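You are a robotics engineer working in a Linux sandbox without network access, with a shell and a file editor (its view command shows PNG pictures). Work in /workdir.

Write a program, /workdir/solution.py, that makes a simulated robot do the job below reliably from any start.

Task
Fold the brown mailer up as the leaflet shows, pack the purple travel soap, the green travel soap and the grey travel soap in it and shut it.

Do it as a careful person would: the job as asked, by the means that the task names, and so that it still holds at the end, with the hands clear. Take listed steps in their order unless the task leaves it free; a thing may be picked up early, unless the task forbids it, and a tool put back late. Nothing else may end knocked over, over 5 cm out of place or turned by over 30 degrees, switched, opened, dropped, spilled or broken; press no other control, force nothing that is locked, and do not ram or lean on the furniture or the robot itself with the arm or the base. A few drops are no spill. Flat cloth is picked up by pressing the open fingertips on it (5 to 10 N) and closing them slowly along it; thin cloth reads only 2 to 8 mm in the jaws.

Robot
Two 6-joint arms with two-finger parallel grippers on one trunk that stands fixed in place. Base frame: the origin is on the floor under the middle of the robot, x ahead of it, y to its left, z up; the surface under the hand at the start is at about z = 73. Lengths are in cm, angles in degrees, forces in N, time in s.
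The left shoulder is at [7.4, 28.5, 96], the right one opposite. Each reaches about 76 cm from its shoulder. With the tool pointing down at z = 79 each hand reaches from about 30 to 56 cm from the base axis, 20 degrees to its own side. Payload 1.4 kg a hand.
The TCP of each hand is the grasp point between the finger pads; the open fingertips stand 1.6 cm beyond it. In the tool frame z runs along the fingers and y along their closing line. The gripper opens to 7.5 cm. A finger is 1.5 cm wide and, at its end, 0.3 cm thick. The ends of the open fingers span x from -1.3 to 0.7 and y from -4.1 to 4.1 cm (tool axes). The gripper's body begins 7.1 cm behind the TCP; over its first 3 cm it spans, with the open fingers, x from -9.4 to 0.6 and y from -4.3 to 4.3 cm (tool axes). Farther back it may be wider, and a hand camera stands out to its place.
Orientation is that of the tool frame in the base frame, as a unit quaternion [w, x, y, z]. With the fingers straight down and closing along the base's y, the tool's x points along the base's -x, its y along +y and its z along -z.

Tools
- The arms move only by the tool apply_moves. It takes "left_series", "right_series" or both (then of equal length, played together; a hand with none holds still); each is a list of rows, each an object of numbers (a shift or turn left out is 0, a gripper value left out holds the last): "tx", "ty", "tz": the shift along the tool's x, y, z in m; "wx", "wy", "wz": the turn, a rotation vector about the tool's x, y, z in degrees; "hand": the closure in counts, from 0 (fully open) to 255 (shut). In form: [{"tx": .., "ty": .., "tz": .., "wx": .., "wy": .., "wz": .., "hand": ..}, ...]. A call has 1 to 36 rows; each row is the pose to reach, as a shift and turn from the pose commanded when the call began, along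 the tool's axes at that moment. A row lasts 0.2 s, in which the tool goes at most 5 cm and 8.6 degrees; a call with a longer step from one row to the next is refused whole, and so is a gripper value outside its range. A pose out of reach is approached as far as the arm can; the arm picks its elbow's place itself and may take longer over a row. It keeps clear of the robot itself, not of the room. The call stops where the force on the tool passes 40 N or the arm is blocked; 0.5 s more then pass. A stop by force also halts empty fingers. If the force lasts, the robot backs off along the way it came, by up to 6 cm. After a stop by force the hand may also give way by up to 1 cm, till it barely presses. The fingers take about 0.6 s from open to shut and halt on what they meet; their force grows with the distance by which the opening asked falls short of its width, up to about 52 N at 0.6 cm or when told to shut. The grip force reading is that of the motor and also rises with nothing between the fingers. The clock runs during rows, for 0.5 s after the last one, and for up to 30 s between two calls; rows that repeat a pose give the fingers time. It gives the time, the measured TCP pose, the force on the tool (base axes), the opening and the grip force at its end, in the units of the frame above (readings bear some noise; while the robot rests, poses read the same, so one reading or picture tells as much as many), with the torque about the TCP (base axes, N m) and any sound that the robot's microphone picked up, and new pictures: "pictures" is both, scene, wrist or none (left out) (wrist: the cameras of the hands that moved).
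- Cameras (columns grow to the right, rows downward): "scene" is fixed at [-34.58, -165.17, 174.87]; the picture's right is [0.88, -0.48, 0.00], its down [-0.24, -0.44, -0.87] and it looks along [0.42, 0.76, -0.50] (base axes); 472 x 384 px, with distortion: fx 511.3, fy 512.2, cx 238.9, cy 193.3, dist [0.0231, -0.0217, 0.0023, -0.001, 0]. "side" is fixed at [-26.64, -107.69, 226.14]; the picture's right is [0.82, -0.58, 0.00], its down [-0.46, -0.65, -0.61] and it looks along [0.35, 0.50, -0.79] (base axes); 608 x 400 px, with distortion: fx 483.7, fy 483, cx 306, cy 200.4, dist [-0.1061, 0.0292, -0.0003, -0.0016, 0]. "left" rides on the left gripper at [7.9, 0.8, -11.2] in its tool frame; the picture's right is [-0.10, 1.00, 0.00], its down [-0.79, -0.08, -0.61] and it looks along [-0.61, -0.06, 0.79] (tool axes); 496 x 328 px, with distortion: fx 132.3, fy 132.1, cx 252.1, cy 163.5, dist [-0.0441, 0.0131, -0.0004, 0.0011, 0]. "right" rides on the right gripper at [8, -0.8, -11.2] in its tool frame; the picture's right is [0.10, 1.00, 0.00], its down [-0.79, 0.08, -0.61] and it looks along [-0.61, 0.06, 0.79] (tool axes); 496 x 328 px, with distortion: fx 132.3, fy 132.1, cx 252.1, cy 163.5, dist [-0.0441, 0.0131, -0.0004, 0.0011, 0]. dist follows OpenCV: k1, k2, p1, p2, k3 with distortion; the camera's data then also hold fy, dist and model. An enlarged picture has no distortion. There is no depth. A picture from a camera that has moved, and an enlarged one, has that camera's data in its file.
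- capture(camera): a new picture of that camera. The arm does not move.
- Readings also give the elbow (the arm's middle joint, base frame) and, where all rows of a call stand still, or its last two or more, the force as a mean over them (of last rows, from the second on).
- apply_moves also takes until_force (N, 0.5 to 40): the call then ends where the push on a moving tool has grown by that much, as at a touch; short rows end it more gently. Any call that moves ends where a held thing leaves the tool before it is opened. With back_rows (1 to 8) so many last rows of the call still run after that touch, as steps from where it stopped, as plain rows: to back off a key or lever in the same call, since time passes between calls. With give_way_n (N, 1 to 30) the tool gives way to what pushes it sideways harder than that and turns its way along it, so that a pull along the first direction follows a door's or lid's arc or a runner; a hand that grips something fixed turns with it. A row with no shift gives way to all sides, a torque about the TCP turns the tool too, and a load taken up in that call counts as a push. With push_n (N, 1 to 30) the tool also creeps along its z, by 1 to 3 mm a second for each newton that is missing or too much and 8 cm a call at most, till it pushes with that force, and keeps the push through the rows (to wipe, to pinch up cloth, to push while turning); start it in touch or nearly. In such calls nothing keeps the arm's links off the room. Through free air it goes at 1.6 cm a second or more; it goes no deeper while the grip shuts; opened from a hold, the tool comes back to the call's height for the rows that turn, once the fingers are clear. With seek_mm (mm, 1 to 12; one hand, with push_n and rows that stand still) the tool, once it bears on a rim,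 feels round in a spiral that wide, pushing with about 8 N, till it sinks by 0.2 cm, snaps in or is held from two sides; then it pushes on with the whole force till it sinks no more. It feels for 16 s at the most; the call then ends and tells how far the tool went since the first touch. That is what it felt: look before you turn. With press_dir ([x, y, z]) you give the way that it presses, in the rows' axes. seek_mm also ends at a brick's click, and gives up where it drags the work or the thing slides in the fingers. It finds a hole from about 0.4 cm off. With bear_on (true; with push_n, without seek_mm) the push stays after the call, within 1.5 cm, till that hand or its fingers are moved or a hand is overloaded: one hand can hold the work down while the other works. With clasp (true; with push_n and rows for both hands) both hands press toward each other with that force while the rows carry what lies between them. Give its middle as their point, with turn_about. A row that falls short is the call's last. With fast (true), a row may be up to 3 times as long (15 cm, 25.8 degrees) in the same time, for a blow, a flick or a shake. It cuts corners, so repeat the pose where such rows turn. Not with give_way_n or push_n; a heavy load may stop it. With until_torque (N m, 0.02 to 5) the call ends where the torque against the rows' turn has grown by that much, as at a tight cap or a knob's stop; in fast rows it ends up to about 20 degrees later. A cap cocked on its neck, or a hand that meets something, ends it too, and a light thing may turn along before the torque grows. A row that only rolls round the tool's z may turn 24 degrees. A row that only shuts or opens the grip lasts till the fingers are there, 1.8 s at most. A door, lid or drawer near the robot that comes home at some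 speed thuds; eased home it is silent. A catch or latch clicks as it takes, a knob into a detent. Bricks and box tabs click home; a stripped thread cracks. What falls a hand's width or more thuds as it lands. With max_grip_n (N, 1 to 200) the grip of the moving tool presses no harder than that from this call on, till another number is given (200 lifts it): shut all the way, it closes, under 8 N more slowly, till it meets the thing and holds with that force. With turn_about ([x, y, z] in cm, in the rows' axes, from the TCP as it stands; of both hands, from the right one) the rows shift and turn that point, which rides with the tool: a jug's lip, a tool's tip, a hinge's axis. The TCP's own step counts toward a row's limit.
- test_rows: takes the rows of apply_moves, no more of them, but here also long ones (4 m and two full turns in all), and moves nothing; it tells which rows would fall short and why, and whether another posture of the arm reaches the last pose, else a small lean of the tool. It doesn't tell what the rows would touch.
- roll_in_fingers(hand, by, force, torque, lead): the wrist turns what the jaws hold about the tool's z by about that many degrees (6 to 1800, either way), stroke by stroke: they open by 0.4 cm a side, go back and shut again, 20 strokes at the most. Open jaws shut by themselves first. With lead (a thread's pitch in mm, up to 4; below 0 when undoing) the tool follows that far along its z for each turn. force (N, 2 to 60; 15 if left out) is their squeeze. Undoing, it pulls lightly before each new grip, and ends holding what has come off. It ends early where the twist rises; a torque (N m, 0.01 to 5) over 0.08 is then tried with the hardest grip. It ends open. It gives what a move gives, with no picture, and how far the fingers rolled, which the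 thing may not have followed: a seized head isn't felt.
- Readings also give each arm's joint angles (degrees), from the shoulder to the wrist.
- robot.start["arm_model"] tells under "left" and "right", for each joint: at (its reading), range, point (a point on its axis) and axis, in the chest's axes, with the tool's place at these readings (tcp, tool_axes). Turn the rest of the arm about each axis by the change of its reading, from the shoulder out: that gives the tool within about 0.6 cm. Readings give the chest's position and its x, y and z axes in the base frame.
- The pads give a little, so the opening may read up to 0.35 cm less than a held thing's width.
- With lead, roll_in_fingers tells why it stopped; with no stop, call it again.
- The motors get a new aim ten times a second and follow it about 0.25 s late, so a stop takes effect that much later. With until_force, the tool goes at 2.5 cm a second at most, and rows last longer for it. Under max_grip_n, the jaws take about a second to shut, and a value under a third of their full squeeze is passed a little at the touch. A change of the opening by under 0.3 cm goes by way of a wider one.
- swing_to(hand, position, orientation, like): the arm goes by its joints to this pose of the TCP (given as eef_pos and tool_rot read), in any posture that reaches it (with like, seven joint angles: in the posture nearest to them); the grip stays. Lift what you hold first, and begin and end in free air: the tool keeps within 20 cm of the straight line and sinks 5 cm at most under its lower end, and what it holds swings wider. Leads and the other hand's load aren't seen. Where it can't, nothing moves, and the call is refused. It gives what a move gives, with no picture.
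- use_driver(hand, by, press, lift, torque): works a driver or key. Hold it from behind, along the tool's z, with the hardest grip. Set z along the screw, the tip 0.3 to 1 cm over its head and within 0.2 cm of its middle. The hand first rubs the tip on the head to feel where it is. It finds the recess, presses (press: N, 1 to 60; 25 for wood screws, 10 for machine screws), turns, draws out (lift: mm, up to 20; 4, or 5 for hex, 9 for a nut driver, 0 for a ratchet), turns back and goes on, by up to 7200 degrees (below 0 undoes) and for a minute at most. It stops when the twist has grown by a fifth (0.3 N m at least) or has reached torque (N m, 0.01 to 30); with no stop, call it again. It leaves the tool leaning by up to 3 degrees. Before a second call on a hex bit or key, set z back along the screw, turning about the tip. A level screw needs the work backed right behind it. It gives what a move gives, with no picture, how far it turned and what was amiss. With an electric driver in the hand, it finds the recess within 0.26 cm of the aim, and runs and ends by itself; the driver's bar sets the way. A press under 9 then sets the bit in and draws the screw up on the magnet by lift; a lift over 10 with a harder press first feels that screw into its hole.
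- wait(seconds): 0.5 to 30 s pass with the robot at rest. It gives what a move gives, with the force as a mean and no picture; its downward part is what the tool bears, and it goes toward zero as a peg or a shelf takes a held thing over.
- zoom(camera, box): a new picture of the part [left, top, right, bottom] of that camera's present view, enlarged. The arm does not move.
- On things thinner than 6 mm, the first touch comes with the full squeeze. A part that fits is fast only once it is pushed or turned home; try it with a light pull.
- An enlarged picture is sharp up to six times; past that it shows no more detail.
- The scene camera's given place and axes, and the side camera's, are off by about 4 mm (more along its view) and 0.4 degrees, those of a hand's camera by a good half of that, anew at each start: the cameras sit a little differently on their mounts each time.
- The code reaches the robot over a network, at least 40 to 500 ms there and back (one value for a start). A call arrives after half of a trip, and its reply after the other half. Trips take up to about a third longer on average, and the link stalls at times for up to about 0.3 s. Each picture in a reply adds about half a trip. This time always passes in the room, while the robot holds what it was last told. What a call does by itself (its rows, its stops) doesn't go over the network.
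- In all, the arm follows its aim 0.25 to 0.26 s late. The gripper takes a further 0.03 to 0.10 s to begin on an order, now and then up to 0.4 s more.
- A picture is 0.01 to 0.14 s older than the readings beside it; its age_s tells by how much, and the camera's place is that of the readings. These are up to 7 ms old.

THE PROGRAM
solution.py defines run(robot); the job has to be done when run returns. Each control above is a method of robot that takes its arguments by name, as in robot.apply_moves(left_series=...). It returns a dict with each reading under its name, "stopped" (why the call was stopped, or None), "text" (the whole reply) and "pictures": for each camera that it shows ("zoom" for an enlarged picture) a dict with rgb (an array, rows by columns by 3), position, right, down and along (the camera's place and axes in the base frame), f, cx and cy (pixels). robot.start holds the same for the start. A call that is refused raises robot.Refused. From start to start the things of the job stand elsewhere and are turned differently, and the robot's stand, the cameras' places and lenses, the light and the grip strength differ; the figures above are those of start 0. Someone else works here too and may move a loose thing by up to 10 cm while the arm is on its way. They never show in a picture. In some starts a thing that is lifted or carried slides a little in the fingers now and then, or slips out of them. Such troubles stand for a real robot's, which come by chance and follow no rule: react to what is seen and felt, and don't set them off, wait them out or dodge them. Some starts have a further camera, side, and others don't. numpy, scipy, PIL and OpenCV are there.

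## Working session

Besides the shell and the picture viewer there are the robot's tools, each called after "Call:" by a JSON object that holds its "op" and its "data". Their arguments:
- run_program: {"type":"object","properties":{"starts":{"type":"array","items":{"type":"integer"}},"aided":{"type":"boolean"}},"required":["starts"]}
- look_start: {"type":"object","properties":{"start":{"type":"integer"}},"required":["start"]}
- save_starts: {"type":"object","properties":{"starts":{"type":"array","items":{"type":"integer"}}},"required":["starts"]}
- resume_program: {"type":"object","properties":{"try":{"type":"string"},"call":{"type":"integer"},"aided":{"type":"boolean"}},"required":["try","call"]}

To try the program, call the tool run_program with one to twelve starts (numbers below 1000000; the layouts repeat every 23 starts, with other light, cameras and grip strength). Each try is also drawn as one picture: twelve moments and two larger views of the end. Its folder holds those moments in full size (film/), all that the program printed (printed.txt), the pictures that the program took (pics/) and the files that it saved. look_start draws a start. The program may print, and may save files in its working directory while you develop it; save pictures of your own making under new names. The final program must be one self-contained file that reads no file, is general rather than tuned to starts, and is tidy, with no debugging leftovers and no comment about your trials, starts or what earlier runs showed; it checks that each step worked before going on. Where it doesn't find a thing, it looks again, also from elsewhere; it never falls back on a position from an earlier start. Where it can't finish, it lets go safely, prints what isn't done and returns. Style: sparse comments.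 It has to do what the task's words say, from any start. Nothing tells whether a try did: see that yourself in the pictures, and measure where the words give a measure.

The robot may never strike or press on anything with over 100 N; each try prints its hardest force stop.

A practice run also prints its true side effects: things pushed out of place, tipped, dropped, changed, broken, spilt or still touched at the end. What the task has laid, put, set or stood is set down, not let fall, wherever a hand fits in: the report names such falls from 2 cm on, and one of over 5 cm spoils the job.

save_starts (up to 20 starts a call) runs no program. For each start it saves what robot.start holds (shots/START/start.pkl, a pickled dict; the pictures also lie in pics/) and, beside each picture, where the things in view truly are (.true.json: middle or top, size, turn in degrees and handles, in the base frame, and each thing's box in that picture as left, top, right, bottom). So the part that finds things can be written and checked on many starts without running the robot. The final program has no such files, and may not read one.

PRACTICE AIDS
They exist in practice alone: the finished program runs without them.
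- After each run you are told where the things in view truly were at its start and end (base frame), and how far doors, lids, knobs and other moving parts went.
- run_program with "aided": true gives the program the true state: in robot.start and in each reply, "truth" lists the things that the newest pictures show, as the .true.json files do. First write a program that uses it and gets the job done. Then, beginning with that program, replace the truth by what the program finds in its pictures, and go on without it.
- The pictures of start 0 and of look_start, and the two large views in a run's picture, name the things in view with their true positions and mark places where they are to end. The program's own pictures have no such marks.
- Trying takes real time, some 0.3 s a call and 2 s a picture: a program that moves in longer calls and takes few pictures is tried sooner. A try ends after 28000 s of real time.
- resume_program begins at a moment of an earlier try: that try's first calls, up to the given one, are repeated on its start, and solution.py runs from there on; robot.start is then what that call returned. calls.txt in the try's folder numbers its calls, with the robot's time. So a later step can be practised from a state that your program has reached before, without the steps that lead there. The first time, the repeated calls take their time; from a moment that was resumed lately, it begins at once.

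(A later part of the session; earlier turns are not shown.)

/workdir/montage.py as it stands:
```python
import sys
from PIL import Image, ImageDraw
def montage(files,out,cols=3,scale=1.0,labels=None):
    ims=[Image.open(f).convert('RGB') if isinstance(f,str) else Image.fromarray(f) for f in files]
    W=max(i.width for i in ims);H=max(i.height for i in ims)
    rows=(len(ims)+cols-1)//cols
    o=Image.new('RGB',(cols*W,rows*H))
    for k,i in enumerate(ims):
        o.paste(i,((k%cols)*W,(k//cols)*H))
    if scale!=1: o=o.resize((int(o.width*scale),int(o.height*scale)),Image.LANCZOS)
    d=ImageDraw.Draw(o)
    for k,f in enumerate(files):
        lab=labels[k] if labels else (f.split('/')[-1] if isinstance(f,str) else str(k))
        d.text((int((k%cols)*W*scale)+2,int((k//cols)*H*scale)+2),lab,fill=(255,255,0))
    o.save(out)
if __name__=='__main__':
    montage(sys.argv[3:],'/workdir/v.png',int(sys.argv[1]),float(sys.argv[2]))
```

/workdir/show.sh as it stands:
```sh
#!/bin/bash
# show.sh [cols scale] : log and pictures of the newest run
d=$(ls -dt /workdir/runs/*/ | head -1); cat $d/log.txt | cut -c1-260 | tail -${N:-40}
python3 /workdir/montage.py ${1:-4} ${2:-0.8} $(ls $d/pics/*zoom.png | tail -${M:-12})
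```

```bash
cd /workdir; N=100 M=30 ./show.sh 10 0.35 | grep '#\|reach' | tail -32
```

```text
# down ([46.9, -2.9, 73.2], -85.0, 0) {} F [  0.3  -0.2 -11.1] tips [[18.43, -0.22, 0.0], [25.92, -0.22, -0.15]] 7.49 0.1
# shut ([46.9, -3.0, 73.2], -85.0, 0) {'innerR': 0.7, 'topR': -0.6} F [  0.5  -0.3 -10.9] tips [[18.7, -0.2, -0.01], [25.42, -0.19, -0.17]] 6.72 6.3
# roll ([46.8, -2.9, 73.2], -85.0, 0) {'innerR': 36.0, 'topR': 4.5} F [ 0.5  0.5 -9.1] tips [[18.2, -0.19, 0.2], [23.44, -0.22, 4.38]] 6.7 4.1
# up ([46.9, -2.9, 73.2], -85.0, 0) {'innerR': 10.5, 'topR': -1.5} F [ 0.1 -0.3  0.8] tips [[18.36, 0.1, 6.87], [25.73, 0.07, 8.18]] 7.49 0.1
# down ([46.8, -2.9, 73.2], -85.0, 0) {'innerR': 10.2, 'topR': -1.5} F [  0.3  -0.5 -10.6] tips [[18.5, -0.25, -0.08], [25.99, -0.27, -0.23]] 7.49 0.2
# shut ([46.8, -3.0, 73.2], -85.0, 0) {'innerR': 9.6, 'topR': -2.5} F [  0.5  -0.6 -10.1] tips [[18.69, -0.26, -0.1], [25.48, -0.27, -0.24]] 6.79 3.9
# roll ([46.8, -3.0, 73.2], -85.0, 0) {'innerR': 46.3, 'topR': 1.6} F [ 0.3 -0.  -8.7] tips [[18.4, -0.22, 0.28], [23.36, -0.27, 4.24]] 6.34 13.2
# up ([46.8, -3.0, 73.2], -85.0, 0) {'innerR': 18.2, 'topR': -0.6} F [-0.1 -0.5  1.3] tips [[18.54, 0.02, 6.74], [25.91, 0.02, 8.07]] 7.49 0.1
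# down ([46.8, -3.0, 73.2], -85.0, 0) {'innerR': 8.3, 'topR': -4.0} F [  0.2  -0.5 -10.5] tips [[18.52, -0.06, -0.02], [26.01, -0.07, -0.13]] 7.49 0.3
# shut ([46.8, -3.2, 73.2], -85.0, 0) {'innerR': 6.3, 'topR': -4.7} F [  0.1  -0.4 -10.6] tips [[19.15, -0.02, -0.01], [25.44, -0.05, -0.09]] 6.29 6.2
# roll ([46.8, -3.2, 73.2], -85.0, 0) {'innerR': 41.4, 'topR': 0.6} F [-0.4 -0.6 -8.7] tips [[18.61, -0.03, 0.38], [23.45, -0.09, 4.35]] 6.26 5.6
# up ([46.8, -3.2, 73.2], -85.0, 0) {'innerR': 18.3, 'topR': -0.8} F [ 0.2 -0.7  1.6] tips [[18.25, 0.12, 6.73], [25.6, 0.12, 8.03]] 7.46 0.1
# down ([46.8, -3.2, 73.1], -85.0, 0) {'topR': -0.8, 'innerR': 18.3} F [ -1.    0.4 -13.6] tips [[5.43, -5.7, 0.44], [5.3, -13.14, 0.32]] 7.44 0.1
# shut ([46.6, -3.2, 73.2], -85.0, 0) {'topR': -0.8, 'innerR': 18.3} F [ -0.9   0.3 -13.6] tips [[5.39, -5.98, 0.47], [5.28, -12.6, 0.34]] 6.62 5.8
# roll ([46.4, -3.2, 73.2], -85.0, 0) {'topR': -0.8, 'innerR': 18.3} F [ -0.9  -1.2 -10.6] tips [[5.27, -5.82, 1.22], [5.28, -9.22, 3.89]] 4.32 0.0
right [39.09 -8.97 76.17] err [0.59 0.15 1.16] [ 0.7 -1.  -1.5] [3.3, -0.7, 9.6] 7.39 None 70.2 ['right hand out of reach, approached as far as the arm can: row 3 (row 3: joint 4 at its end (1 is at the shoulder); short by 0.8 cm and 1.0 degrees)', 'stops so f
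# up ([46.8, -3.1, 73.2], -84.0, 0) {'front': 0.3, 'outerR': 0.4, 'topR': -0.7, 'innerR': 18.1} F [ 3.9 -4.2 18.9] tips [[5.43, -5.73, 3.41], [5.77, -13.07, 4.54]] 7.44 0.1
# down ([46.8, -3.1, 73.2], -84.0, 0) {'outerR': 0.4, 'topR': -0.7, 'innerR': 18.1} F [ 0.3 -1.3 -7.8] tips [[5.74, -5.75, -0.66], [5.88, -13.19, -0.75]] 7.44 0.1
# shut ([46.7, -3.1, 73.2], -85.0, 0) {'outerR': 0.4, 'topR': -0.7, 'innerR': 18.1} F [ 0.4 -1.4 -7.6] tips [[5.71, -5.88, -0.66], [5.84, -12.83, -0.77]] 6.96 4.5
# roll ([46.8, -3.5, 73.2], -88.0, 0) {'front': 9.9, 'topR': -0.7, 'innerR': 17.9, 'ear_bR': 0.5, 'ear_bL': 0.6} F [0. 0. 0.] tips [[5.49, -6.21, 0.88], [5.37, -11.66, 5.17]] 6.94 0.0
right [39.49 -9.09 76.8 ] err [-0.62 -0.42  0.92] [-1.2 -1.  -0.5] [0.4, -0.7, 3.2] 7.46 None 86.3 ['right hand out of reach, approached as far as the arm can: row 1 (row 1: joint 4 at its end (1 is at the shoulder); short by 0.9 cm and 2.0 degrees)', 'stops s
# up ([46.9, -3.5, 73.2], -88.0, 0) {'front': 9.9, 'topR': -0.7, 'innerR': 17.9, 'ear_bR': 0.5, 'ear_bL': 0.6} F [ 0.8 -1.6  4.6] tips [[4.88, -4.5, 6.0], [5.08, -11.91, 7.07]] 7.49 0.0
# down ([46.7, -3.5, 73.8], -88.0, 7) {'front': 6.6, 'topR': -0.7, 'back': -0.6, 'ear_bR': 0.5, 'innerR': 17.9, 'ear_bL': 0.6} F [ 0.4 -1.4 -7.9] tips [[5.07, -4.44, -0.21], [5.13, -11.89, -0.46]] 7.46 0.2
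# shut ([46.8, -3.5, 73.7], -88.0, 6) {'front': 6.0, 'outerR': 1.0, 'topR': -0.7, 'back': -0.7, 'innerR': 17.9, 'ear_bR': 0.5, 'outerL': 0.8, 'ear_bL': 0.6} F [ 0.6 -0.8 -8.2] tips [[5.08, -5.72, -0.43], [5.14, -11.79, -0.49]] 6.07 2.8
# roll ([46.6, -3.5, 73.2], -91.0, 0) {'front': 8.2, 'outerR': 0.3, 'topR': -0.7, 'back': -0.7, 'ear_bR': 0.5, 'innerR': 17.9, 'ear_bL': 0.6} F [-1.1 -0.5 -8.2] tips [[4.87, -5.91, 0.44], [4.87, -5.91, 0.44]] 0.0 31.3
right [38.95 -8.37 77.16] err [1.58 0.73 0.11] [-0.1 -1.4 -1. ] [-3.8, -1.3, 12.9] 7.37 None 104.4 ['right hand out of reach, approached as far as the arm can: row 1 (row 1: joint 4 at its end (1 is at the shoulder); short by 0.8 cm and 1.0 degrees)', 'stops s
# up ([47.9, -3.3, 73.2], -91.0, 0) {'front': 9.9, 'topR': -0.6, 'innerR': 17.7, 'ear_fL': 0.3, 'ear_bR': 0.4, 'back': -0.3, 'outerL': 0.4, 'ear_bL': 0.5} F [ 5.8 -8.4 27.6] tips [[5.99, -4.74, 2.0], [6.62, -12.13, 2.72]] 7.46 0.0
```

View /workdir/v.png

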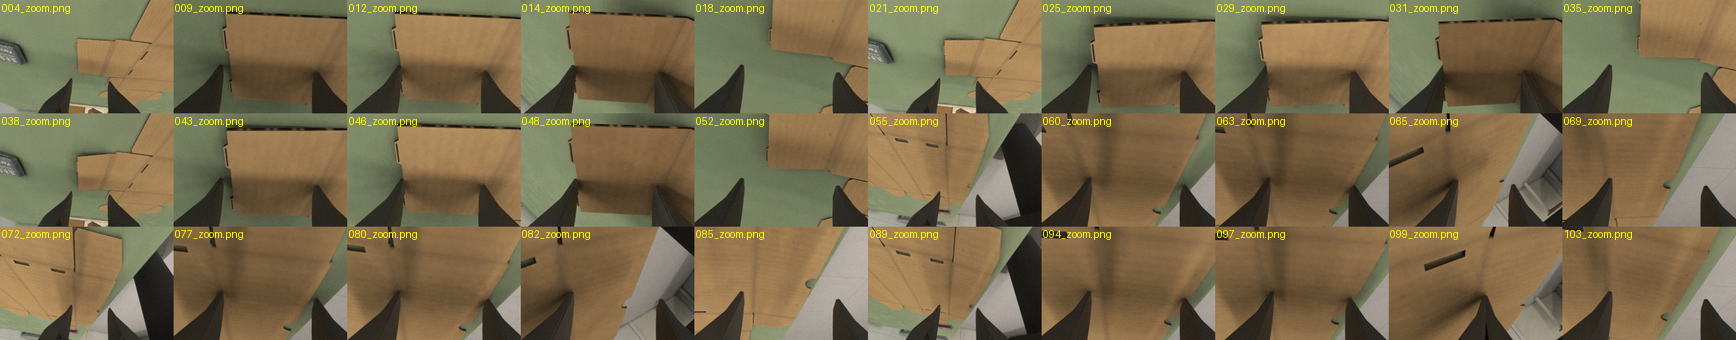

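```bash
cd /workdir; ls; ls runs | tail -5; cat src/a_core.py; cat src/b_model.py
```

```text
006_start11.cal
006_start9.cal
cal.py
cal2.py
fitk.py
lay.py
montage.py
pics
runs
shots
show.sh
solution.py
src
start0
t_ik.py
tab.py
tab2.py
tools.py
v.png
v2.png
v3.png
020_start14
021_start14
022_start14
023_start14
024_start14
import numpy as np
import cv2
from scipy.spatial.transform import Rotation as Rot
from scipy.optimize import least_squares

SIDES = ('left', 'right')
UP = np.array([0.0, 0.0, 1.0])
JOINT_STIFFNESS = np.array([80.0, 80, 80, 10, 10, 10])
JOINT_FRICTION = np.array([0.3, 0.55, 0.5, 0.06, 0.06, 0.06])


def unit(v):
    v = np.asarray(v, float)
    return v / np.linalg.norm(v)


def rot(axis, deg):
    return Rot.from_rotvec(unit(axis) * np.radians(deg)).as_matrix()


def pose(p=(0, 0, 0), R=np.eye(3)):
    T = np.eye(4)
    T[:3, :3] = R
    T[:3, 3] = p
    return T


def inv(T):
    return pose(-T[:3, :3].T @ T[:3, 3], T[:3, :3].T)


def apply(T, pts):
    return np.asarray(pts, float) @ T[:3, :3].T + T[:3, 3]


def rotvec(R):
    return Rot.from_matrix(R).as_rotvec(degrees=True)


def turn(point, axis, deg):
    R = rot(axis, deg)
    return pose(np.asarray(point, float) - R @ np.asarray(point, float), R)


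def blend(A, B, s):
    R = A[:3, :3] @ Rot.from_rotvec(s * rotvec(A[:3, :3].T @ B[:3, :3]), degrees=True).as_matrix()
    return pose(A[:3, 3] + s * (B[:3, 3] - A[:3, 3]), R)


def gap(A, B):
    return np.linalg.norm(A[:3, 3] - B[:3, 3]), np.linalg.norm(rotvec(A[:3, :3].T @ B[:3, :3]))


def axes(z, x):
    z = unit(z)
    x = unit(np.asarray(x, float) - z * np.dot(x, z))
    return np.column_stack([x, np.cross(z, x), z])


def read_pose(reply, side):
    w, x, y, z = reply[side + '_tool_rot']
    return pose(reply[side + '_eef_pos'], Rot.from_quat([x, y, z, w]).as_matrix())


class Arm:
    """Closed-form kinematics of one arm, from the model that the robot reports."""

    def __init__(self, start, side):
        m = start['arm_model'][side]
        chest = pose(start['chest position'], np.array(start['chest axes']).T)
        pts = apply(chest, m['point'])
        ax = np.array(m['axis']) @ chest[:3, :3].T
        tool = chest @ pose(m['tcp'], np.array(m['tool_axes']).T)
        q = m['at']
        self.base = np.array([pts[0][0], pts[0][1], pts[1][2]])
        self.offset = np.linalg.norm((pts[1] - pts[0])[:2])
        self.upper = np.linalg.norm(pts[3] - pts[1])
        self.fore = np.linalg.norm(pts[4] - pts[3])
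        wrist = pts[5] + unit(ax[5]) * np.dot(pts[6] - pts[5], unit(ax[5]))
        self.link = np.linalg.norm(wrist - pts[4])
        self.wrist = apply(inv(tool), wrist)
        f = pts[4] - pts[3]
        self.crank = q[1] + q[3] - np.degrees(np.arctan2(np.linalg.norm(f[:2]), f[2]))
        self.range = np.array([m['range'][i] for i in (0, 1, 3, 4, 5, 6)])

    def solve(self, T):
        """Joint angles, the margin to the nearest limit (degrees), and the joints' places."""
        w = apply(T, self.wrist)
        d = w - self.base
        yaw = np.arctan2(d[1], d[0])
        out = np.array([np.cos(yaw), np.sin(yaw), 0.0])
        lat = np.array([-out[1], out[0], 0.0])
        z = T[:3, 2]
        side = np.degrees(np.arcsin(np.clip(z @ lat, -1, 1)))
        pitch = np.arctan2(z @ out, z[2]) % (2 * np.pi)
        along = out * np.sin(pitch) + UP * np.cos(pitch)
        k = np.cross(lat, along)
        roll = np.degrees(np.arctan2(-T[:3, 1] @ k, T[:3, 0] @ k))
        p4 = w - self.link * along
        shoulder = self.base + self.offset * out
        r, h = (p4 - shoulder) @ out, (p4 - shoulder)[2]
        span = np.hypot(r, h)
        c = (span ** 2 - self.upper ** 2 - self.fore ** 2) / (2 * self.upper * self.fore)
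        bend = np.arccos(np.clip(c, -1, 1))
        a = np.arctan2(r, h) - np.arctan2(self.fore * np.sin(bend), self.upper + self.fore * np.cos(bend))
        q2, q3 = np.degrees(a), np.degrees(bend) + self.crank
        q = np.array([np.degrees(yaw), q2, q3, np.degrees(pitch) - q2 - q3, 90 - side, roll])
        margin = min(np.min(q - self.range[:, 0]), np.min(self.range[:, 1] - q),
                     (self.upper + self.fore - 0.5 - span) * 4)
        elbow = shoulder + self.upper * (out * np.sin(a) + UP * np.cos(a))
        return q, margin, np.array([shoulder, elbow, p4, w])

    def screws(self, T):
        """A point on each joint's axis, and that axis, with the tool at T."""
        q, _, (shoulder, elbow, p4, w) = self.solve(T)
        a = np.radians(q[0])
        lat = np.array([-np.sin(a), np.cos(a), 0.0])
        return [(self.base, UP), (shoulder, lat), (elbow, lat), (p4, lat),
                (w, np.cross(lat, unit(w - p4))), (w, T[:3, 2])]

    def levers(self, T, point):
        return np.array([np.cross(a, apply(T, point) - p) / 100 for p, a in self.screws(T)])

    def pressing(self, T, point, force):
        """The command under which the soft joints rest at T while that tool point exerts the force."""
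        bends = np.degrees(self.levers(T, point) @ force / JOINT_STIFFNESS)
        for (p, a), d in list(zip(self.screws(T), bends))[::-1]:
            T = turn(p, a, d) @ T
        return T

    def exerted(self, command, T, point):
        """The force that the tool point exerts, from how far the joints stand off their command."""
        torque = np.radians(self.solve(command)[0] - self.solve(T)[0]) * JOINT_STIFFNESS
        return np.linalg.lstsq(self.levers(T, point) / JOINT_FRICTION[:, None], torque / JOINT_FRICTION, rcond=None)[0]
from a_core import *

# The blank in its own frame: x to the right, y towards the lid, z up from the table.
CARD = 0.3
HALF_OUTLINES = {
    'base': (None, None, [(10.33, -5.4), (10.33, 5.4)]),
    'front': ('base', (0, -5.4), [(10.0, -12.68), (10.0, -5.4)]),
    'back': ('base', (0, 5.4), [(10.0, 5.4), (10.0, 12.68)]),
    'lid': ('back', (0, 12.68), [(9.22, 12.68), (9.22, 23.18)]),
    'tuck': ('lid', (0, 23.18), [(8.72, 23.18), (8.72, 27.7), (8.55, 28.55), (8.05, 29.3), (7.3, 29.8), (6.4, 29.98)]),
}
SIDE_OUTLINES = {
    'outer': ('base', 10.33, [(10.33, -5.55), (17.63, -5.55), (17.63, 5.55), (10.33, 5.55)]),
    'top': ('outer', 17.63, [(17.63, -5.2), (18.33, -5.2), (18.33, 5.2), (17.63, 5.2)]),
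    'inner': ('top', 18.33, [(18.33, -5.18), (25.45, -4.9), (25.45, 4.9), (18.33, 5.18)]),
    'ear_f': ('front', 10.0, [(10.0, -12.52), (12.5, -12.35), (14.95, -10.95), (14.95, -6.1), (14.55, -5.72), (10.0, -5.72)]),
    'ear_b': ('back', 10.0, [(10.0, 5.72), (14.55, 5.72), (14.95, 6.1), (14.95, 10.95), (12.5, 12.35), (10.0, 12.52)]),
    'wing': ('lid', 9.22, [(9.22, 13.0), (10.3, 13.2), (11.4, 13.7), (12.8, 14.7), (14.2, 16.0), (15.55, 17.5),
                           (15.55, 20.35), (9.22, 22.6)]),
}
SIGN = {'R': 1, 'L': -1}


def build_panels():
    panels = {}
    for name, (parent, pivot, half) in HALF_OUTLINES.items():
        outline = half + [(-x, y) for x, y in half[::-1]]
        panels[name] = (parent, pivot and np.array([*pivot, CARD / 2]), pivot and unit([0, pivot[1], 0]), np.array(outline))
    for s, k in SIGN.items():
        for name, (parent, x, outline) in SIDE_OUTLINES.items():
            parent = parent + s if parent in SIDE_OUTLINES else parent
            outline = np.array(outline)[::k] * [k, 1]
            panels[name + s] = (parent, np.array([k * x, 0, CARD / 2]), np.array([k, 0.0, 0]), outline)
    return panels


PANELS = build_panels()
HINGES = [n for n in PANELS if n != 'base']
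FLAT = {n: 0.0 for n in HINGES}


def panel_frames(angles):
    """For each panel, the transform from its place in the flat blank to its place when folded."""
    frames = {'base': np.eye(4)}
    for name in HINGES:
        parent, pivot, out, _ = PANELS[name]
        frames[name] = frames[parent] @ turn(pivot, np.cross(out, UP), angles[name])
    return frames


def inside(poly, xy, margin=0.0):
    e = np.roll(poly, -1, 0) - poly
    n = np.column_stack([e[:, 1], -e[:, 0]]) / np.linalg.norm(e, axis=1)[:, None]
    return np.max(xy @ n.T - np.sum(poly * n, 1), axis=-1) < margin
```

```bash
cd /workdir; cat src/c_vis0.py; cat src/x_dev.py; cat solution.py; cat show.sh tools.py montage.py
```

```text
from b_model import *
from x_dev import project
from scipy.ndimage import map_coordinates, gaussian_filter
def flat_outline(step=0.6):
    P=[];N=[]
    for name,(_,_,_,poly) in PANELS.items():
        for a,b in zip(poly,np.roll(poly,-1,0)):
            L=np.linalg.norm(b-a);n=np.array([(b-a)[1],-(b-a)[0]])/L
            k=max(1,int(L/step))
            for s in (np.arange(k)+.5)/k:
                p=a+s*(b-a)
                if not any(inside(q[3],p+n*d,0.1) for q in PANELS.values() for d in (0.4,0.8)):
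                    P.append([*p,0.2]);N.append([*n,0])
    return np.array(P),np.array(N)
OP,ON=flat_outline()
def cam_pose(c): 
    R=np.column_stack([c['right'],c['down'],c['along']]);u,_,v=np.linalg.svd(R)
    return pose(c['position'],u@v)
def with_pose(c,T):
    d=dict(c);d['position']=T[:3,3];d['right'],d['down'],d['along']=T[:3,:3].T;return d
def delta(x): return pose(x[:3],Rot.from_rotvec(x[3:6],degrees=True).as_matrix())
def fit_cam(c,B,debug=False):
    im=gaussian_filter(c['rgb'].astype(float),(0.8,0.8,0));S=im.sum(2)+15
    ch=(im[...,0]-im[...,1])/S
    T0=cam_pose(c);x=np.zeros(6);P=apply(B,OP);Q=apply(B,OP+0.1*ON)
    h,w=ch.shape
    for rad in (30,20,12,6,4,3):
        cc=with_pose(c,T0@delta(x));uv=project(cc,P);
        t=project(cc,apply(B,OP+0.1*np.cross(ON,UP)))-uv;n=np.column_stack([t[:,1],-t[:,0]]);n/=np.linalg.norm(n,axis=1)[:,None]
        n*=np.sign(np.sum(n*(project(cc,Q)-uv),1))[:,None]
        s=np.arange(-rad-3,rad+3.1,0.5)
        pts=uv[:,None]+s[None,:,None]*n[:,None]
        v=map_coordinates(ch,[pts[...,1],pts[...,0]],order=1,cval=np.nan)
        g=v[:,:-4]-v[:,4:];g=np.nan_to_num(g);sc=s[2:-2]
        lo=np.nan_to_num(v[:,12:]);hi=np.nan_to_num(v[:,:-12])
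        g=g[:,4:-4];sc=sc[4:-4]
        g=np.where((hi>0.05)&(lo<-0.012),g,0)
        k=g.argmax(1);ok=(g.max(1)>0.02)&((P-cc['position'])@cc['along']>2)
        if ok.sum()<20: return None,ok.sum(),9
        wg=np.clip(g-0.5*g.max(1)[:,None],0,None)*(abs(sc[None]-sc[k][:,None])<2.6)
        off=(wg*sc).sum(1)/(wg.sum(1)+1e-9)
        tgt=uv+off[:,None]*n
        f=lambda x:np.r_[np.sum((project(with_pose(c,T0@delta(x)),P[ok])-tgt[ok])*n[ok],1),x[:3]*0.3,x[3:]*0.1]
        r=least_squares(f,x,loss='soft_l1' if rad>10 else 'cauchy',f_scale=max(rad/6,0.6));x=r.x
    res=r.fun[:-6]
    if debug:
        return T0@delta(x),ok,res,tgt,n
    return T0@delta(x),ok.sum(),np.median(abs(res))
def true_box(things):
    A=[];Bp=[]
    m=[t for t in things if t['name']=='brown mailer'][0]
    B=pose([*m['centre'][:2],73.0],rot(UP,m['yaw']))
    ref={'front wall':(0,-9.04),'back wall':(0,9.04),'lid':(0,17.93),'':(0,0)}
    for s,k in (('left',-1),('right',1)):
        ref.update({s+' outer wall':(k*14.0,0),s+' wall top':(k*17.98,0),s+' inner wall':(k*21.9,0),s+' front ear':(k*12.4,-8.91),s+' back ear':(k*12.4,8.91)})
    for t in things:
        n=t['name'][13:]
        if t['name'].startswith('brown mailer') and n in ref and abs(t.get('now',0))<2 and t['centre'][2]<73.3: A.append([*ref[n],0]);Bp.append(t['centre'][:2])
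    if len(A)<3: return B
    f=lambda x:(apply(pose([x[0],x[1],73],rot(UP,x[2])),A)[:,:2]-Bp).ravel()
    x=least_squares(f,[*m['centre'][:2],m['yaw']]).x
    return pose([x[0],x[1],73],rot(UP,x[2]))
from a_core import *
def rows(C,Ts,hand=None):
    out=[]
    for T in Ts:
        D=inv(C)@T; w=rotvec(D[:3,:3]); t=D[:3,3]/100
        r=dict(tx=t[0],ty=t[1],tz=t[2],wx=w[0],wy=w[1],wz=w[2])
        if hand is not None: r['hand']=hand
        out.append({k:float(v) for k,v in r.items()})
    return out
def project(cam,P):
    d=np.asarray(P,float)-cam['position']
    x=d@cam['right']/(d@cam['along']);y=d@cam['down']/(d@cam['along'])
    k1,k2,p1,p2,k3=cam.get('dist',np.zeros(5));r2=x*x+y*y;g=1+k1*r2+k2*r2*r2+k3*r2**3
    return np.stack([cam['cx']+cam['f']*(x*g+2*p1*x*y+p2*(r2+2*x*x)),cam['cy']+cam.get('fy',cam['f'])*(y*g+p1*(r2+2*y*y)+2*p2*x*y)],-1)
class Dev:
    def __init__(s,robot,cams=None):
        s.robot=robot; s.C={k:read_pose(robot.start,k) for k in SIDES}; s.last=robot.start
        s.cams=cams or robot.start['pictures']
    def go(self,s,T,hand=None,v=3,w=7,**k):
        C=self.C
        d,a=gap(C[s],T); n=int(max(d/v,a/w))+1
        return self.path(s,[blend(C[s],T,(i+1)/n) for i in range(n)],hand,**k)
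    def path(self,s,Ts,hand=None,**k):
        C=self.C;T=Ts[-1]
        r=self.robot.apply_moves(**{s+'_series':rows(C[s],Ts,hand)},**k)
        C[s]=T;self.last=r
        import pickle
        with open('moves.pkl','ab') as f: pickle.dump((s,T,{k:v for k,v in r.items() if k!='pictures'}),f)
        M=read_pose(r,s)
        if 'now the measured' in r['text'] or 'out of reach' in r['text']: C[s]=M
        extra=[l for l in r['text'].split('\n') if not l.startswith(('t:','left_','right_','chest','left joints allow','right joints allow'))]
        say(s,T[:3,3].round(2),'err',(M[:3,3]-T[:3,3]).round(2),rotvec(M[:3,:3]@T[:3,:3].T).round(1),r[s+'_ft_force'],r[s+'_gripper_width'],r['stopped'],r['t'],extra)
        return r
    def look(s,cam,P,size):
        c=s.cams[cam];uv=project(c,P);h,w=c['rgb'].shape[:2] if 'rgb' in c else c['shape']
        a=size*c['f']/np.linalg.norm(P-c['position'])/2;b=a*h/w
        u=np.clip(uv[0],a,w-a);v=np.clip(uv[1],b,h-b)
        return s.robot.zoom(camera=cam,box=[int(round(x)) for x in (u-a,v-b,u+a,v+b)])
np.set_printoptions(suppress=True,linewidth=200)
def say(*a):
    with open('log.txt','a') as f: print(*a,file=f)
SHORT={'front wall':'front','back wall':'back','lid':'lid','tuck flap':'tuck'}
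for _s,_k in (('left','L'),('right','R')):
    SHORT.update({_s+' outer wall':'outer'+_k,_s+' wall top':'top'+_k,_s+' inner wall':'inner'+_k,_s+' front ear':'ear_f'+_k,_s+' back ear':'ear_b'+_k,_s+' lid wing':'wing'+_k})
def true_angles(r):
    return {SHORT[t['name'][13:]]:t['now'] for t in r.get('truth',[]) if 'now' in t}
def true_base(r):
    m=[t for t in r.get('truth',[]) if t['name']=='brown mailer']
    return m and (m[0]['centre'],m[0]['yaw'],m[0]['tilt'])
import sys,os,pickle
sys.path.insert(0,'/workdir/src')
from c_vis0 import *
from x_dev import *
def run(robot):
    d=Dev(robot); B=true_box(robot.start['truth']);A={s:Arm(robot.start,s) for s in SIDES}
    s='right'
    def calib(s):
        z=robot.zoom(camera=s,box=[99,10,397,207])['pictures']['zoom']
        Tc,n,res=fit_cam(z,B);E=cam_pose(z)@inv(Tc);return E
    def show(tag,pic=True):
        r=robot.zoom(camera=s,box=[188,100,308,180])
        M=read_pose(d.last,s);w=d.last[s+'_gripper_width']
        say('#',tag,true_base(r),{k:v for k,v in true_angles(r).items() if abs(v)>0.2},'F',(B[:3,:3].T@A[s].exerted(d.C[s],M,tip)).round(1),'tips',apply(inv(E@B)@M,[[0.4,j*w/2,1.45] for j in (-k,k)]).round(2).tolist(),w,d.last[s+'_grip_force'])
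    d.go('left',pose([30,25,95],axes(-UP,[-1,0,0])))
    for edge,out,z,x in (([25.45,0,0],[1,0,0],[0,0.35,-1],[0,-1,0]),([5,-12.68,0],[0,-1,0],[-0.5,0,-1],[1,0,0])):
      out=np.array(out)
      Rt=lambda t:rot(np.cross(out,UP),t)@axes(z,x)
      k=np.sign(Rt(0)[:,1]@out);tip=[0.4,-k*3.5,1.45]
      def F(h,t,w): return B@pose(edge-out*7.0+UP*h,Rt(t))@pose([-0.4,k*w/2,-1.45])
      def P(h,t,w,f): return A[s].pressing(E@F(h,t,w),tip,[0,0,-f])
      for top in (40,40,40):
        B=true_box(robot.capture(camera='scene')['truth'])
        d.go(s,F(7,-2,7.5),hand=0,max_grip_n=200);E=calib(s)
        d.go(s,E@F(1.5,-2,7.5))
        d.go(s,E@F(0,-2,7.5))
        d.go(s,P(0.3,-1,7.5,12),v=0.8);show('down')
        d.path(s,[d.C[s]],hand=255,max_grip_n=4);show('shut')
        w=d.last[s+'_gripper_width']
        d.path(s,[P(0.3,t,w,10) for t in np.arange(0,top+1,8)]);show('roll')
        d.go(s,P(0.3,top,7.5,1),hand=0,max_grip_n=200,v=1)
        d.go(s,E@F(7,10,7.5));show('up')
#!/bin/bash
# show.sh [cols scale] : log and pictures of the newest run
d=$(ls -dt /workdir/runs/*/ | head -1); cat $d/log.txt | cut -c1-260 | tail -${N:-40}
python3 /workdir/montage.py ${1:-4} ${2:-0.8} $(ls $d/pics/*zoom.png | tail -${M:-12})
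import sys,json,glob,pickle;sys.path.insert(0,'/workdir/src')
from x_dev import *
from PIL import Image
from montage import montage
def load(f):
    c=json.load(open(f[:-4]+'.json'));c={k:(np.array(v) if isinstance(v,list) else v) for k,v in c.items()}
    c['rgb']=np.array(Image.open(f).convert('RGB'));return c
def rectify(c,B,x0,x1,y0,y1,ppc,z=0.15):
    X,Y=np.meshgrid(np.arange(x0,x1,1/ppc),np.arange(y1,y0,-1/ppc))
    uv=project(c,apply(B,np.stack([X,Y,0*X+z],-1))).astype(np.float32)
    return cv2.remap(c['rgb'],uv[...,0],uv[...,1],cv2.INTER_CUBIC)
import sys
from PIL import Image, ImageDraw
def montage(files,out,cols=3,scale=1.0,labels=None):
    ims=[Image.open(f).convert('RGB') if isinstance(f,str) else Image.fromarray(f) for f in files]
    W=max(i.width for i in ims);H=max(i.height for i in ims)
    rows=(len(ims)+cols-1)//cols
    o=Image.new('RGB',(cols*W,rows*H))
    for k,i in enumerate(ims):
        o.paste(i,((k%cols)*W,(k//cols)*H))
    if scale!=1: o=o.resize((int(o.width*scale),int(o.height*scale)),Image.LANCZOS)
    d=ImageDraw.Draw(o)
    for k,f in enumerate(files):
        lab=labels[k] if labels else (f.split('/')[-1] if isinstance(f,str) else str(k))
        d.text((int((k%cols)*W*scale)+2,int((k//cols)*H*scale)+2),lab,fill=(255,255,0))
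    o.save(out)
if __name__=='__main__':
    montage(sys.argv[3:],'/workdir/v.png',int(sys.argv[1]),float(sys.argv[2]))
```

View /workdir/start0/pics/000_scene.png

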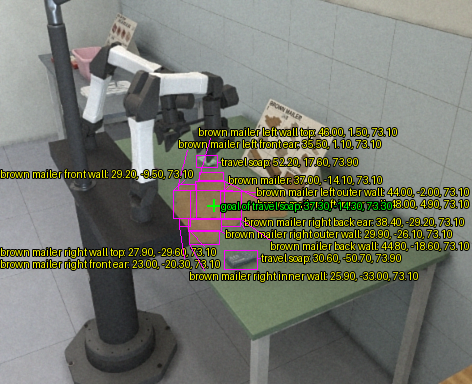

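```bash
cd /workdir; ls shots/14 shots/14/pics; cat shots/14/pics/*scene*.true.json | head -c 6000; echo; ls runs/003*/pics runs/004*/pics | head -40
```

```text
shots/14:
pics
start.pkl

shots/14/pics:
000_left.json
000_left.png
000_left.true.json
000_right.json
000_right.png
000_right.true.json
000_scene.json
000_scene.png
000_scene.true.json
000_side.json
000_side.png
000_side.true.json
{"time_s": 0.0, "things": [{"name": "brown mailer", "centre": [46.9, -2.9, 73.1], "size": [20.6, 10.8, 0.3], "yaw": -85.0, "tilt": 0, "foot_top_z": [73.0, 73.3], "box": [215, 160, 261, 218]}, {"name": "travel soap", "centre": [42.4, 25.9, 73.9], "size": [9.1, 5.0, 1.8], "yaw": 11.0, "tilt": 0, "foot_top_z": [73.0, 74.8], "box": [233, 112, 261, 125]}, {"name": "brown mailer inside", "top": [47.3, -2.8, 73.3], "size": [16.2, 8.1], "yaw": -85.0}, {"name": "travel soap", "centre": [54.5, 37.3, 73.9], "size": [9.1, 5.0, 1.8], "yaw": 102.0, "tilt": 0, "foot_top_z": [73.0, 74.8], "box": [280, 92, 295, 112]}, {"name": "travel soap", "centre": [49.8, -45.8, 73.9], "size": [9.1, 5.0, 1.8], "yaw": -98.0, "tilt": 0, "foot_top_z": [73.0, 74.8], "box": [193, 300, 224, 341]}, {"name": "brown mailer left front ear", "centre": [36.9, 8.7, 73.1], "handles": [[37.1, 10.5, 73.1]], "moves": "turns", "axis": [1.0, 0.09, 0.0], "pivot": [36.9, 6.3, 73.1], "now": -0.0, "shut_open": [90.0, 0.0], "box": [207, 147, 229, 161]}, {"name": "brown mailer left wall top", "centre": [45.2, 15.0, 73.1], "moves": "turns", "axis": [1.0, 0.09, 0.0], "pivot": [45.3, 14.7, 73.1], "now": 0.0, "shut_open": [90.0, 0.0], "box": [232, 142, 262, 147]}, {"name": "brown mailer left inner wall", "centre": [44.9, 19.0, 73.1], "handles": [[44.6, 21.8, 73.1]], "moves": "turns", "axis": [1.0, 0.09, 0.0], "pivot": [45.2, 15.4, 73.1], "now":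 0.0, "shut_open": [90.0, 0.0], "box": [232, 126, 265, 146]}, {"name": "brown mailer left outer wall", "centre": [45.6, 11.1, 73.1], "moves": "turns", "axis": [1.0, 0.09, 0.0], "pivot": [45.9, 7.4, 73.1], "now": -0.0, "shut_open": [90.0, 0.0], "box": [228, 143, 264, 164]}, {"name": "brown mailer front wall", "centre": [37.9, -3.7, 73.1], "moves": "turns", "axis": [-0.09, 1.0, 0.0], "pivot": [41.5, -3.4, 73.1], "now": -0.0, "shut_open": [90.0, 0.0], "box": [193, 158, 228, 213]}, {"name": "brown mailer right front ear", "centre": [39.1, -16.0, 73.1], "handles": [[39.6, -17.8, 73.1]], "moves": "turns", "axis": [-1.0, -0.09, 0.0], "pivot": [38.7, -13.6, 73.1], "now": -0.0, "shut_open": [90.0, 0.0], "box": [192, 209, 215, 226]}, {"name": "brown mailer left back ear", "centre": [54.6, 10.3, 73.1], "handles": [[54.1, 12.0, 73.1]], "moves": "turns", "axis": [1.0, 0.09, 0.0], "pivot": [55.0, 7.9, 73.1], "now": 0.0, "shut_open": [90.0, 0.0], "box": [261, 154, 282, 168]}, {"name": "brown mailer right outer wall", "centre": [48.1, -16.8, 73.1], "moves": "turns", "axis": [-1.0, -0.09, 0.0], "pivot": [47.8, -13.2, 73.1], "now": -0.0, "shut_open": [90.0, 0.0], "box": [211, 214, 251, 240]}, {"name": "brown mailer right wall top", "centre": [48.5, -20.8, 73.1], "moves": "turns", "axis": [-1.0, -0.09, 0.0], "pivot": [48.4, -20.4, 73.1], "now": 0.0, "shut_open": [90.0, 0.0], "box": [211, 235, 246, 242]}, {"name": "brown mailer right inner wall", "centre": [48.8, -24.7, 73.1], "handles": [[49.1, -27.5, 73.1]], "moves": "turns", "axis": [-1.0, -0.09, 0.0], "pivot": [48.5, -21.1, 73.1], "now": 0.0, "shut_open": [90.0, 0.0], "box": [207, 236, 245, 264]}, {"name": "brown mailer back wall", "centre": [55.9, -2.0, 73.1], "moves": "turns", "axis": [0.09, -1.0, 0.0], "pivot": [52.2, -2.4, 73.1], "now":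 -0.0, "shut_open": [90.0, 0.0], "box": [251, 165, 282, 221]}]}
runs/003_start0/pics:
000_left.json
000_left.png
000_right.json
000_right.png
000_scene.json
000_scene.png
000_side.json
000_side.png
001_zoom.json
001_zoom.png
002_zoom.json
002_zoom.png
003_zoom.json
003_zoom.png
004_zoom.json
004_zoom.png
005_zoom.json
005_zoom.png
006_zoom.json
006_zoom.png
007_zoom.json
007_zoom.png

runs/004_start0/pics:
000_left.json
000_left.png
000_right.json
000_right.png
000_scene.json
000_scene.png
000_side.json
000_side.png
002_right.json
002_right.png
002_scene.json
002_scene.png
003_zoom.json
003_zoom.png
005_zoom.json
```

```bash
cd /workdir; cat lay.py; python3 lay.py; ls runs/024_start14; cat runs/024_start14/calls.txt | head -20
```

```text
from tools import *
from c_vis0 import *
import os
ims=[];labs=[]
for s in range(23):
    best=None
    for t in (s,s+23):
        for cam in ('scene','side','left','right'):
            f=f'shots/{t}/pics/000_{cam}.png'
            if not os.path.exists(f): continue
            c=load(f);c['f']=c.get('f',c.get('fx'))
            X,Y=np.meshgrid(np.arange(-70,70,.4),np.arange(105,-5,-.4))
            P=np.stack([Y,-X,0*X+73],-1)
            uv=project(c,P).astype(np.float32);uv[(P-c['position'])@c['along']<3]=-5
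            im=cv2.remap(c['rgb'],uv[...,0],uv[...,1],cv2.INTER_LINEAR)
            g=(im[...,1].astype(int)-im[...,0]>8)&(im[...,1].astype(int)-im[...,2]>8)
            sc=g.sum()*(1 if cam in('scene','side') else .5)*(1+.5*abs(c['along'][2]))
            if best is None or sc>best[0]: best=(sc,im,t,cam)
    im=best[1].copy();B=true_box(json.load(open(glob.glob(f'shots/{s}/pics/000_scene.true.json')[0]))['things'])
    px=lambda P:np.round(np.c_[(-P[:,1]+70)/.4,(105-P[:,0])/.4]).astype(np.int32)
    for n,(_,_,_,poly) in PANELS.items(): cv2.polylines(im,[px(apply(B,np.c_[poly,0*poly[:,0]]))],True,(255,255,0),1)
    for b in ((6,30),(6,-30),(40,0)): cv2.circle(im,tuple(px(np.array([b]))[0].tolist()),3,(255,0,0),-1)
    ims.append(im);labs.append('%d %s %.0f %.0f yaw %.0f'%(s,best[3],B[0,3],B[1,3],np.degrees(np.arctan2(B[1,0],B[0,0]))))
montage(ims,'v.png',5,1,labs)
calls.txt
film
film.png
log.txt
moves.pkl
pics
printed.txt
solution.py
1 1.6 s apply_moves
2 1.7 s capture
3 4.4 s apply_moves
4 4.5 s zoom
5 5.6 s apply_moves
6 6.5 s apply_moves
7 8.3 s apply_moves
8 8.4 s zoom
9 14.1 s apply_moves
10 14.2 s zoom
11 16.1 s apply_moves
12 16.2 s zoom
13 17.6 s apply_moves
14 19.2 s apply_moves
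15 19.4 s zoom
16 19.5 s capture
17 20.6 s apply_moves
18 20.7 s zoom
19 21.8 s apply_moves
20 22.6 s apply_moves
```

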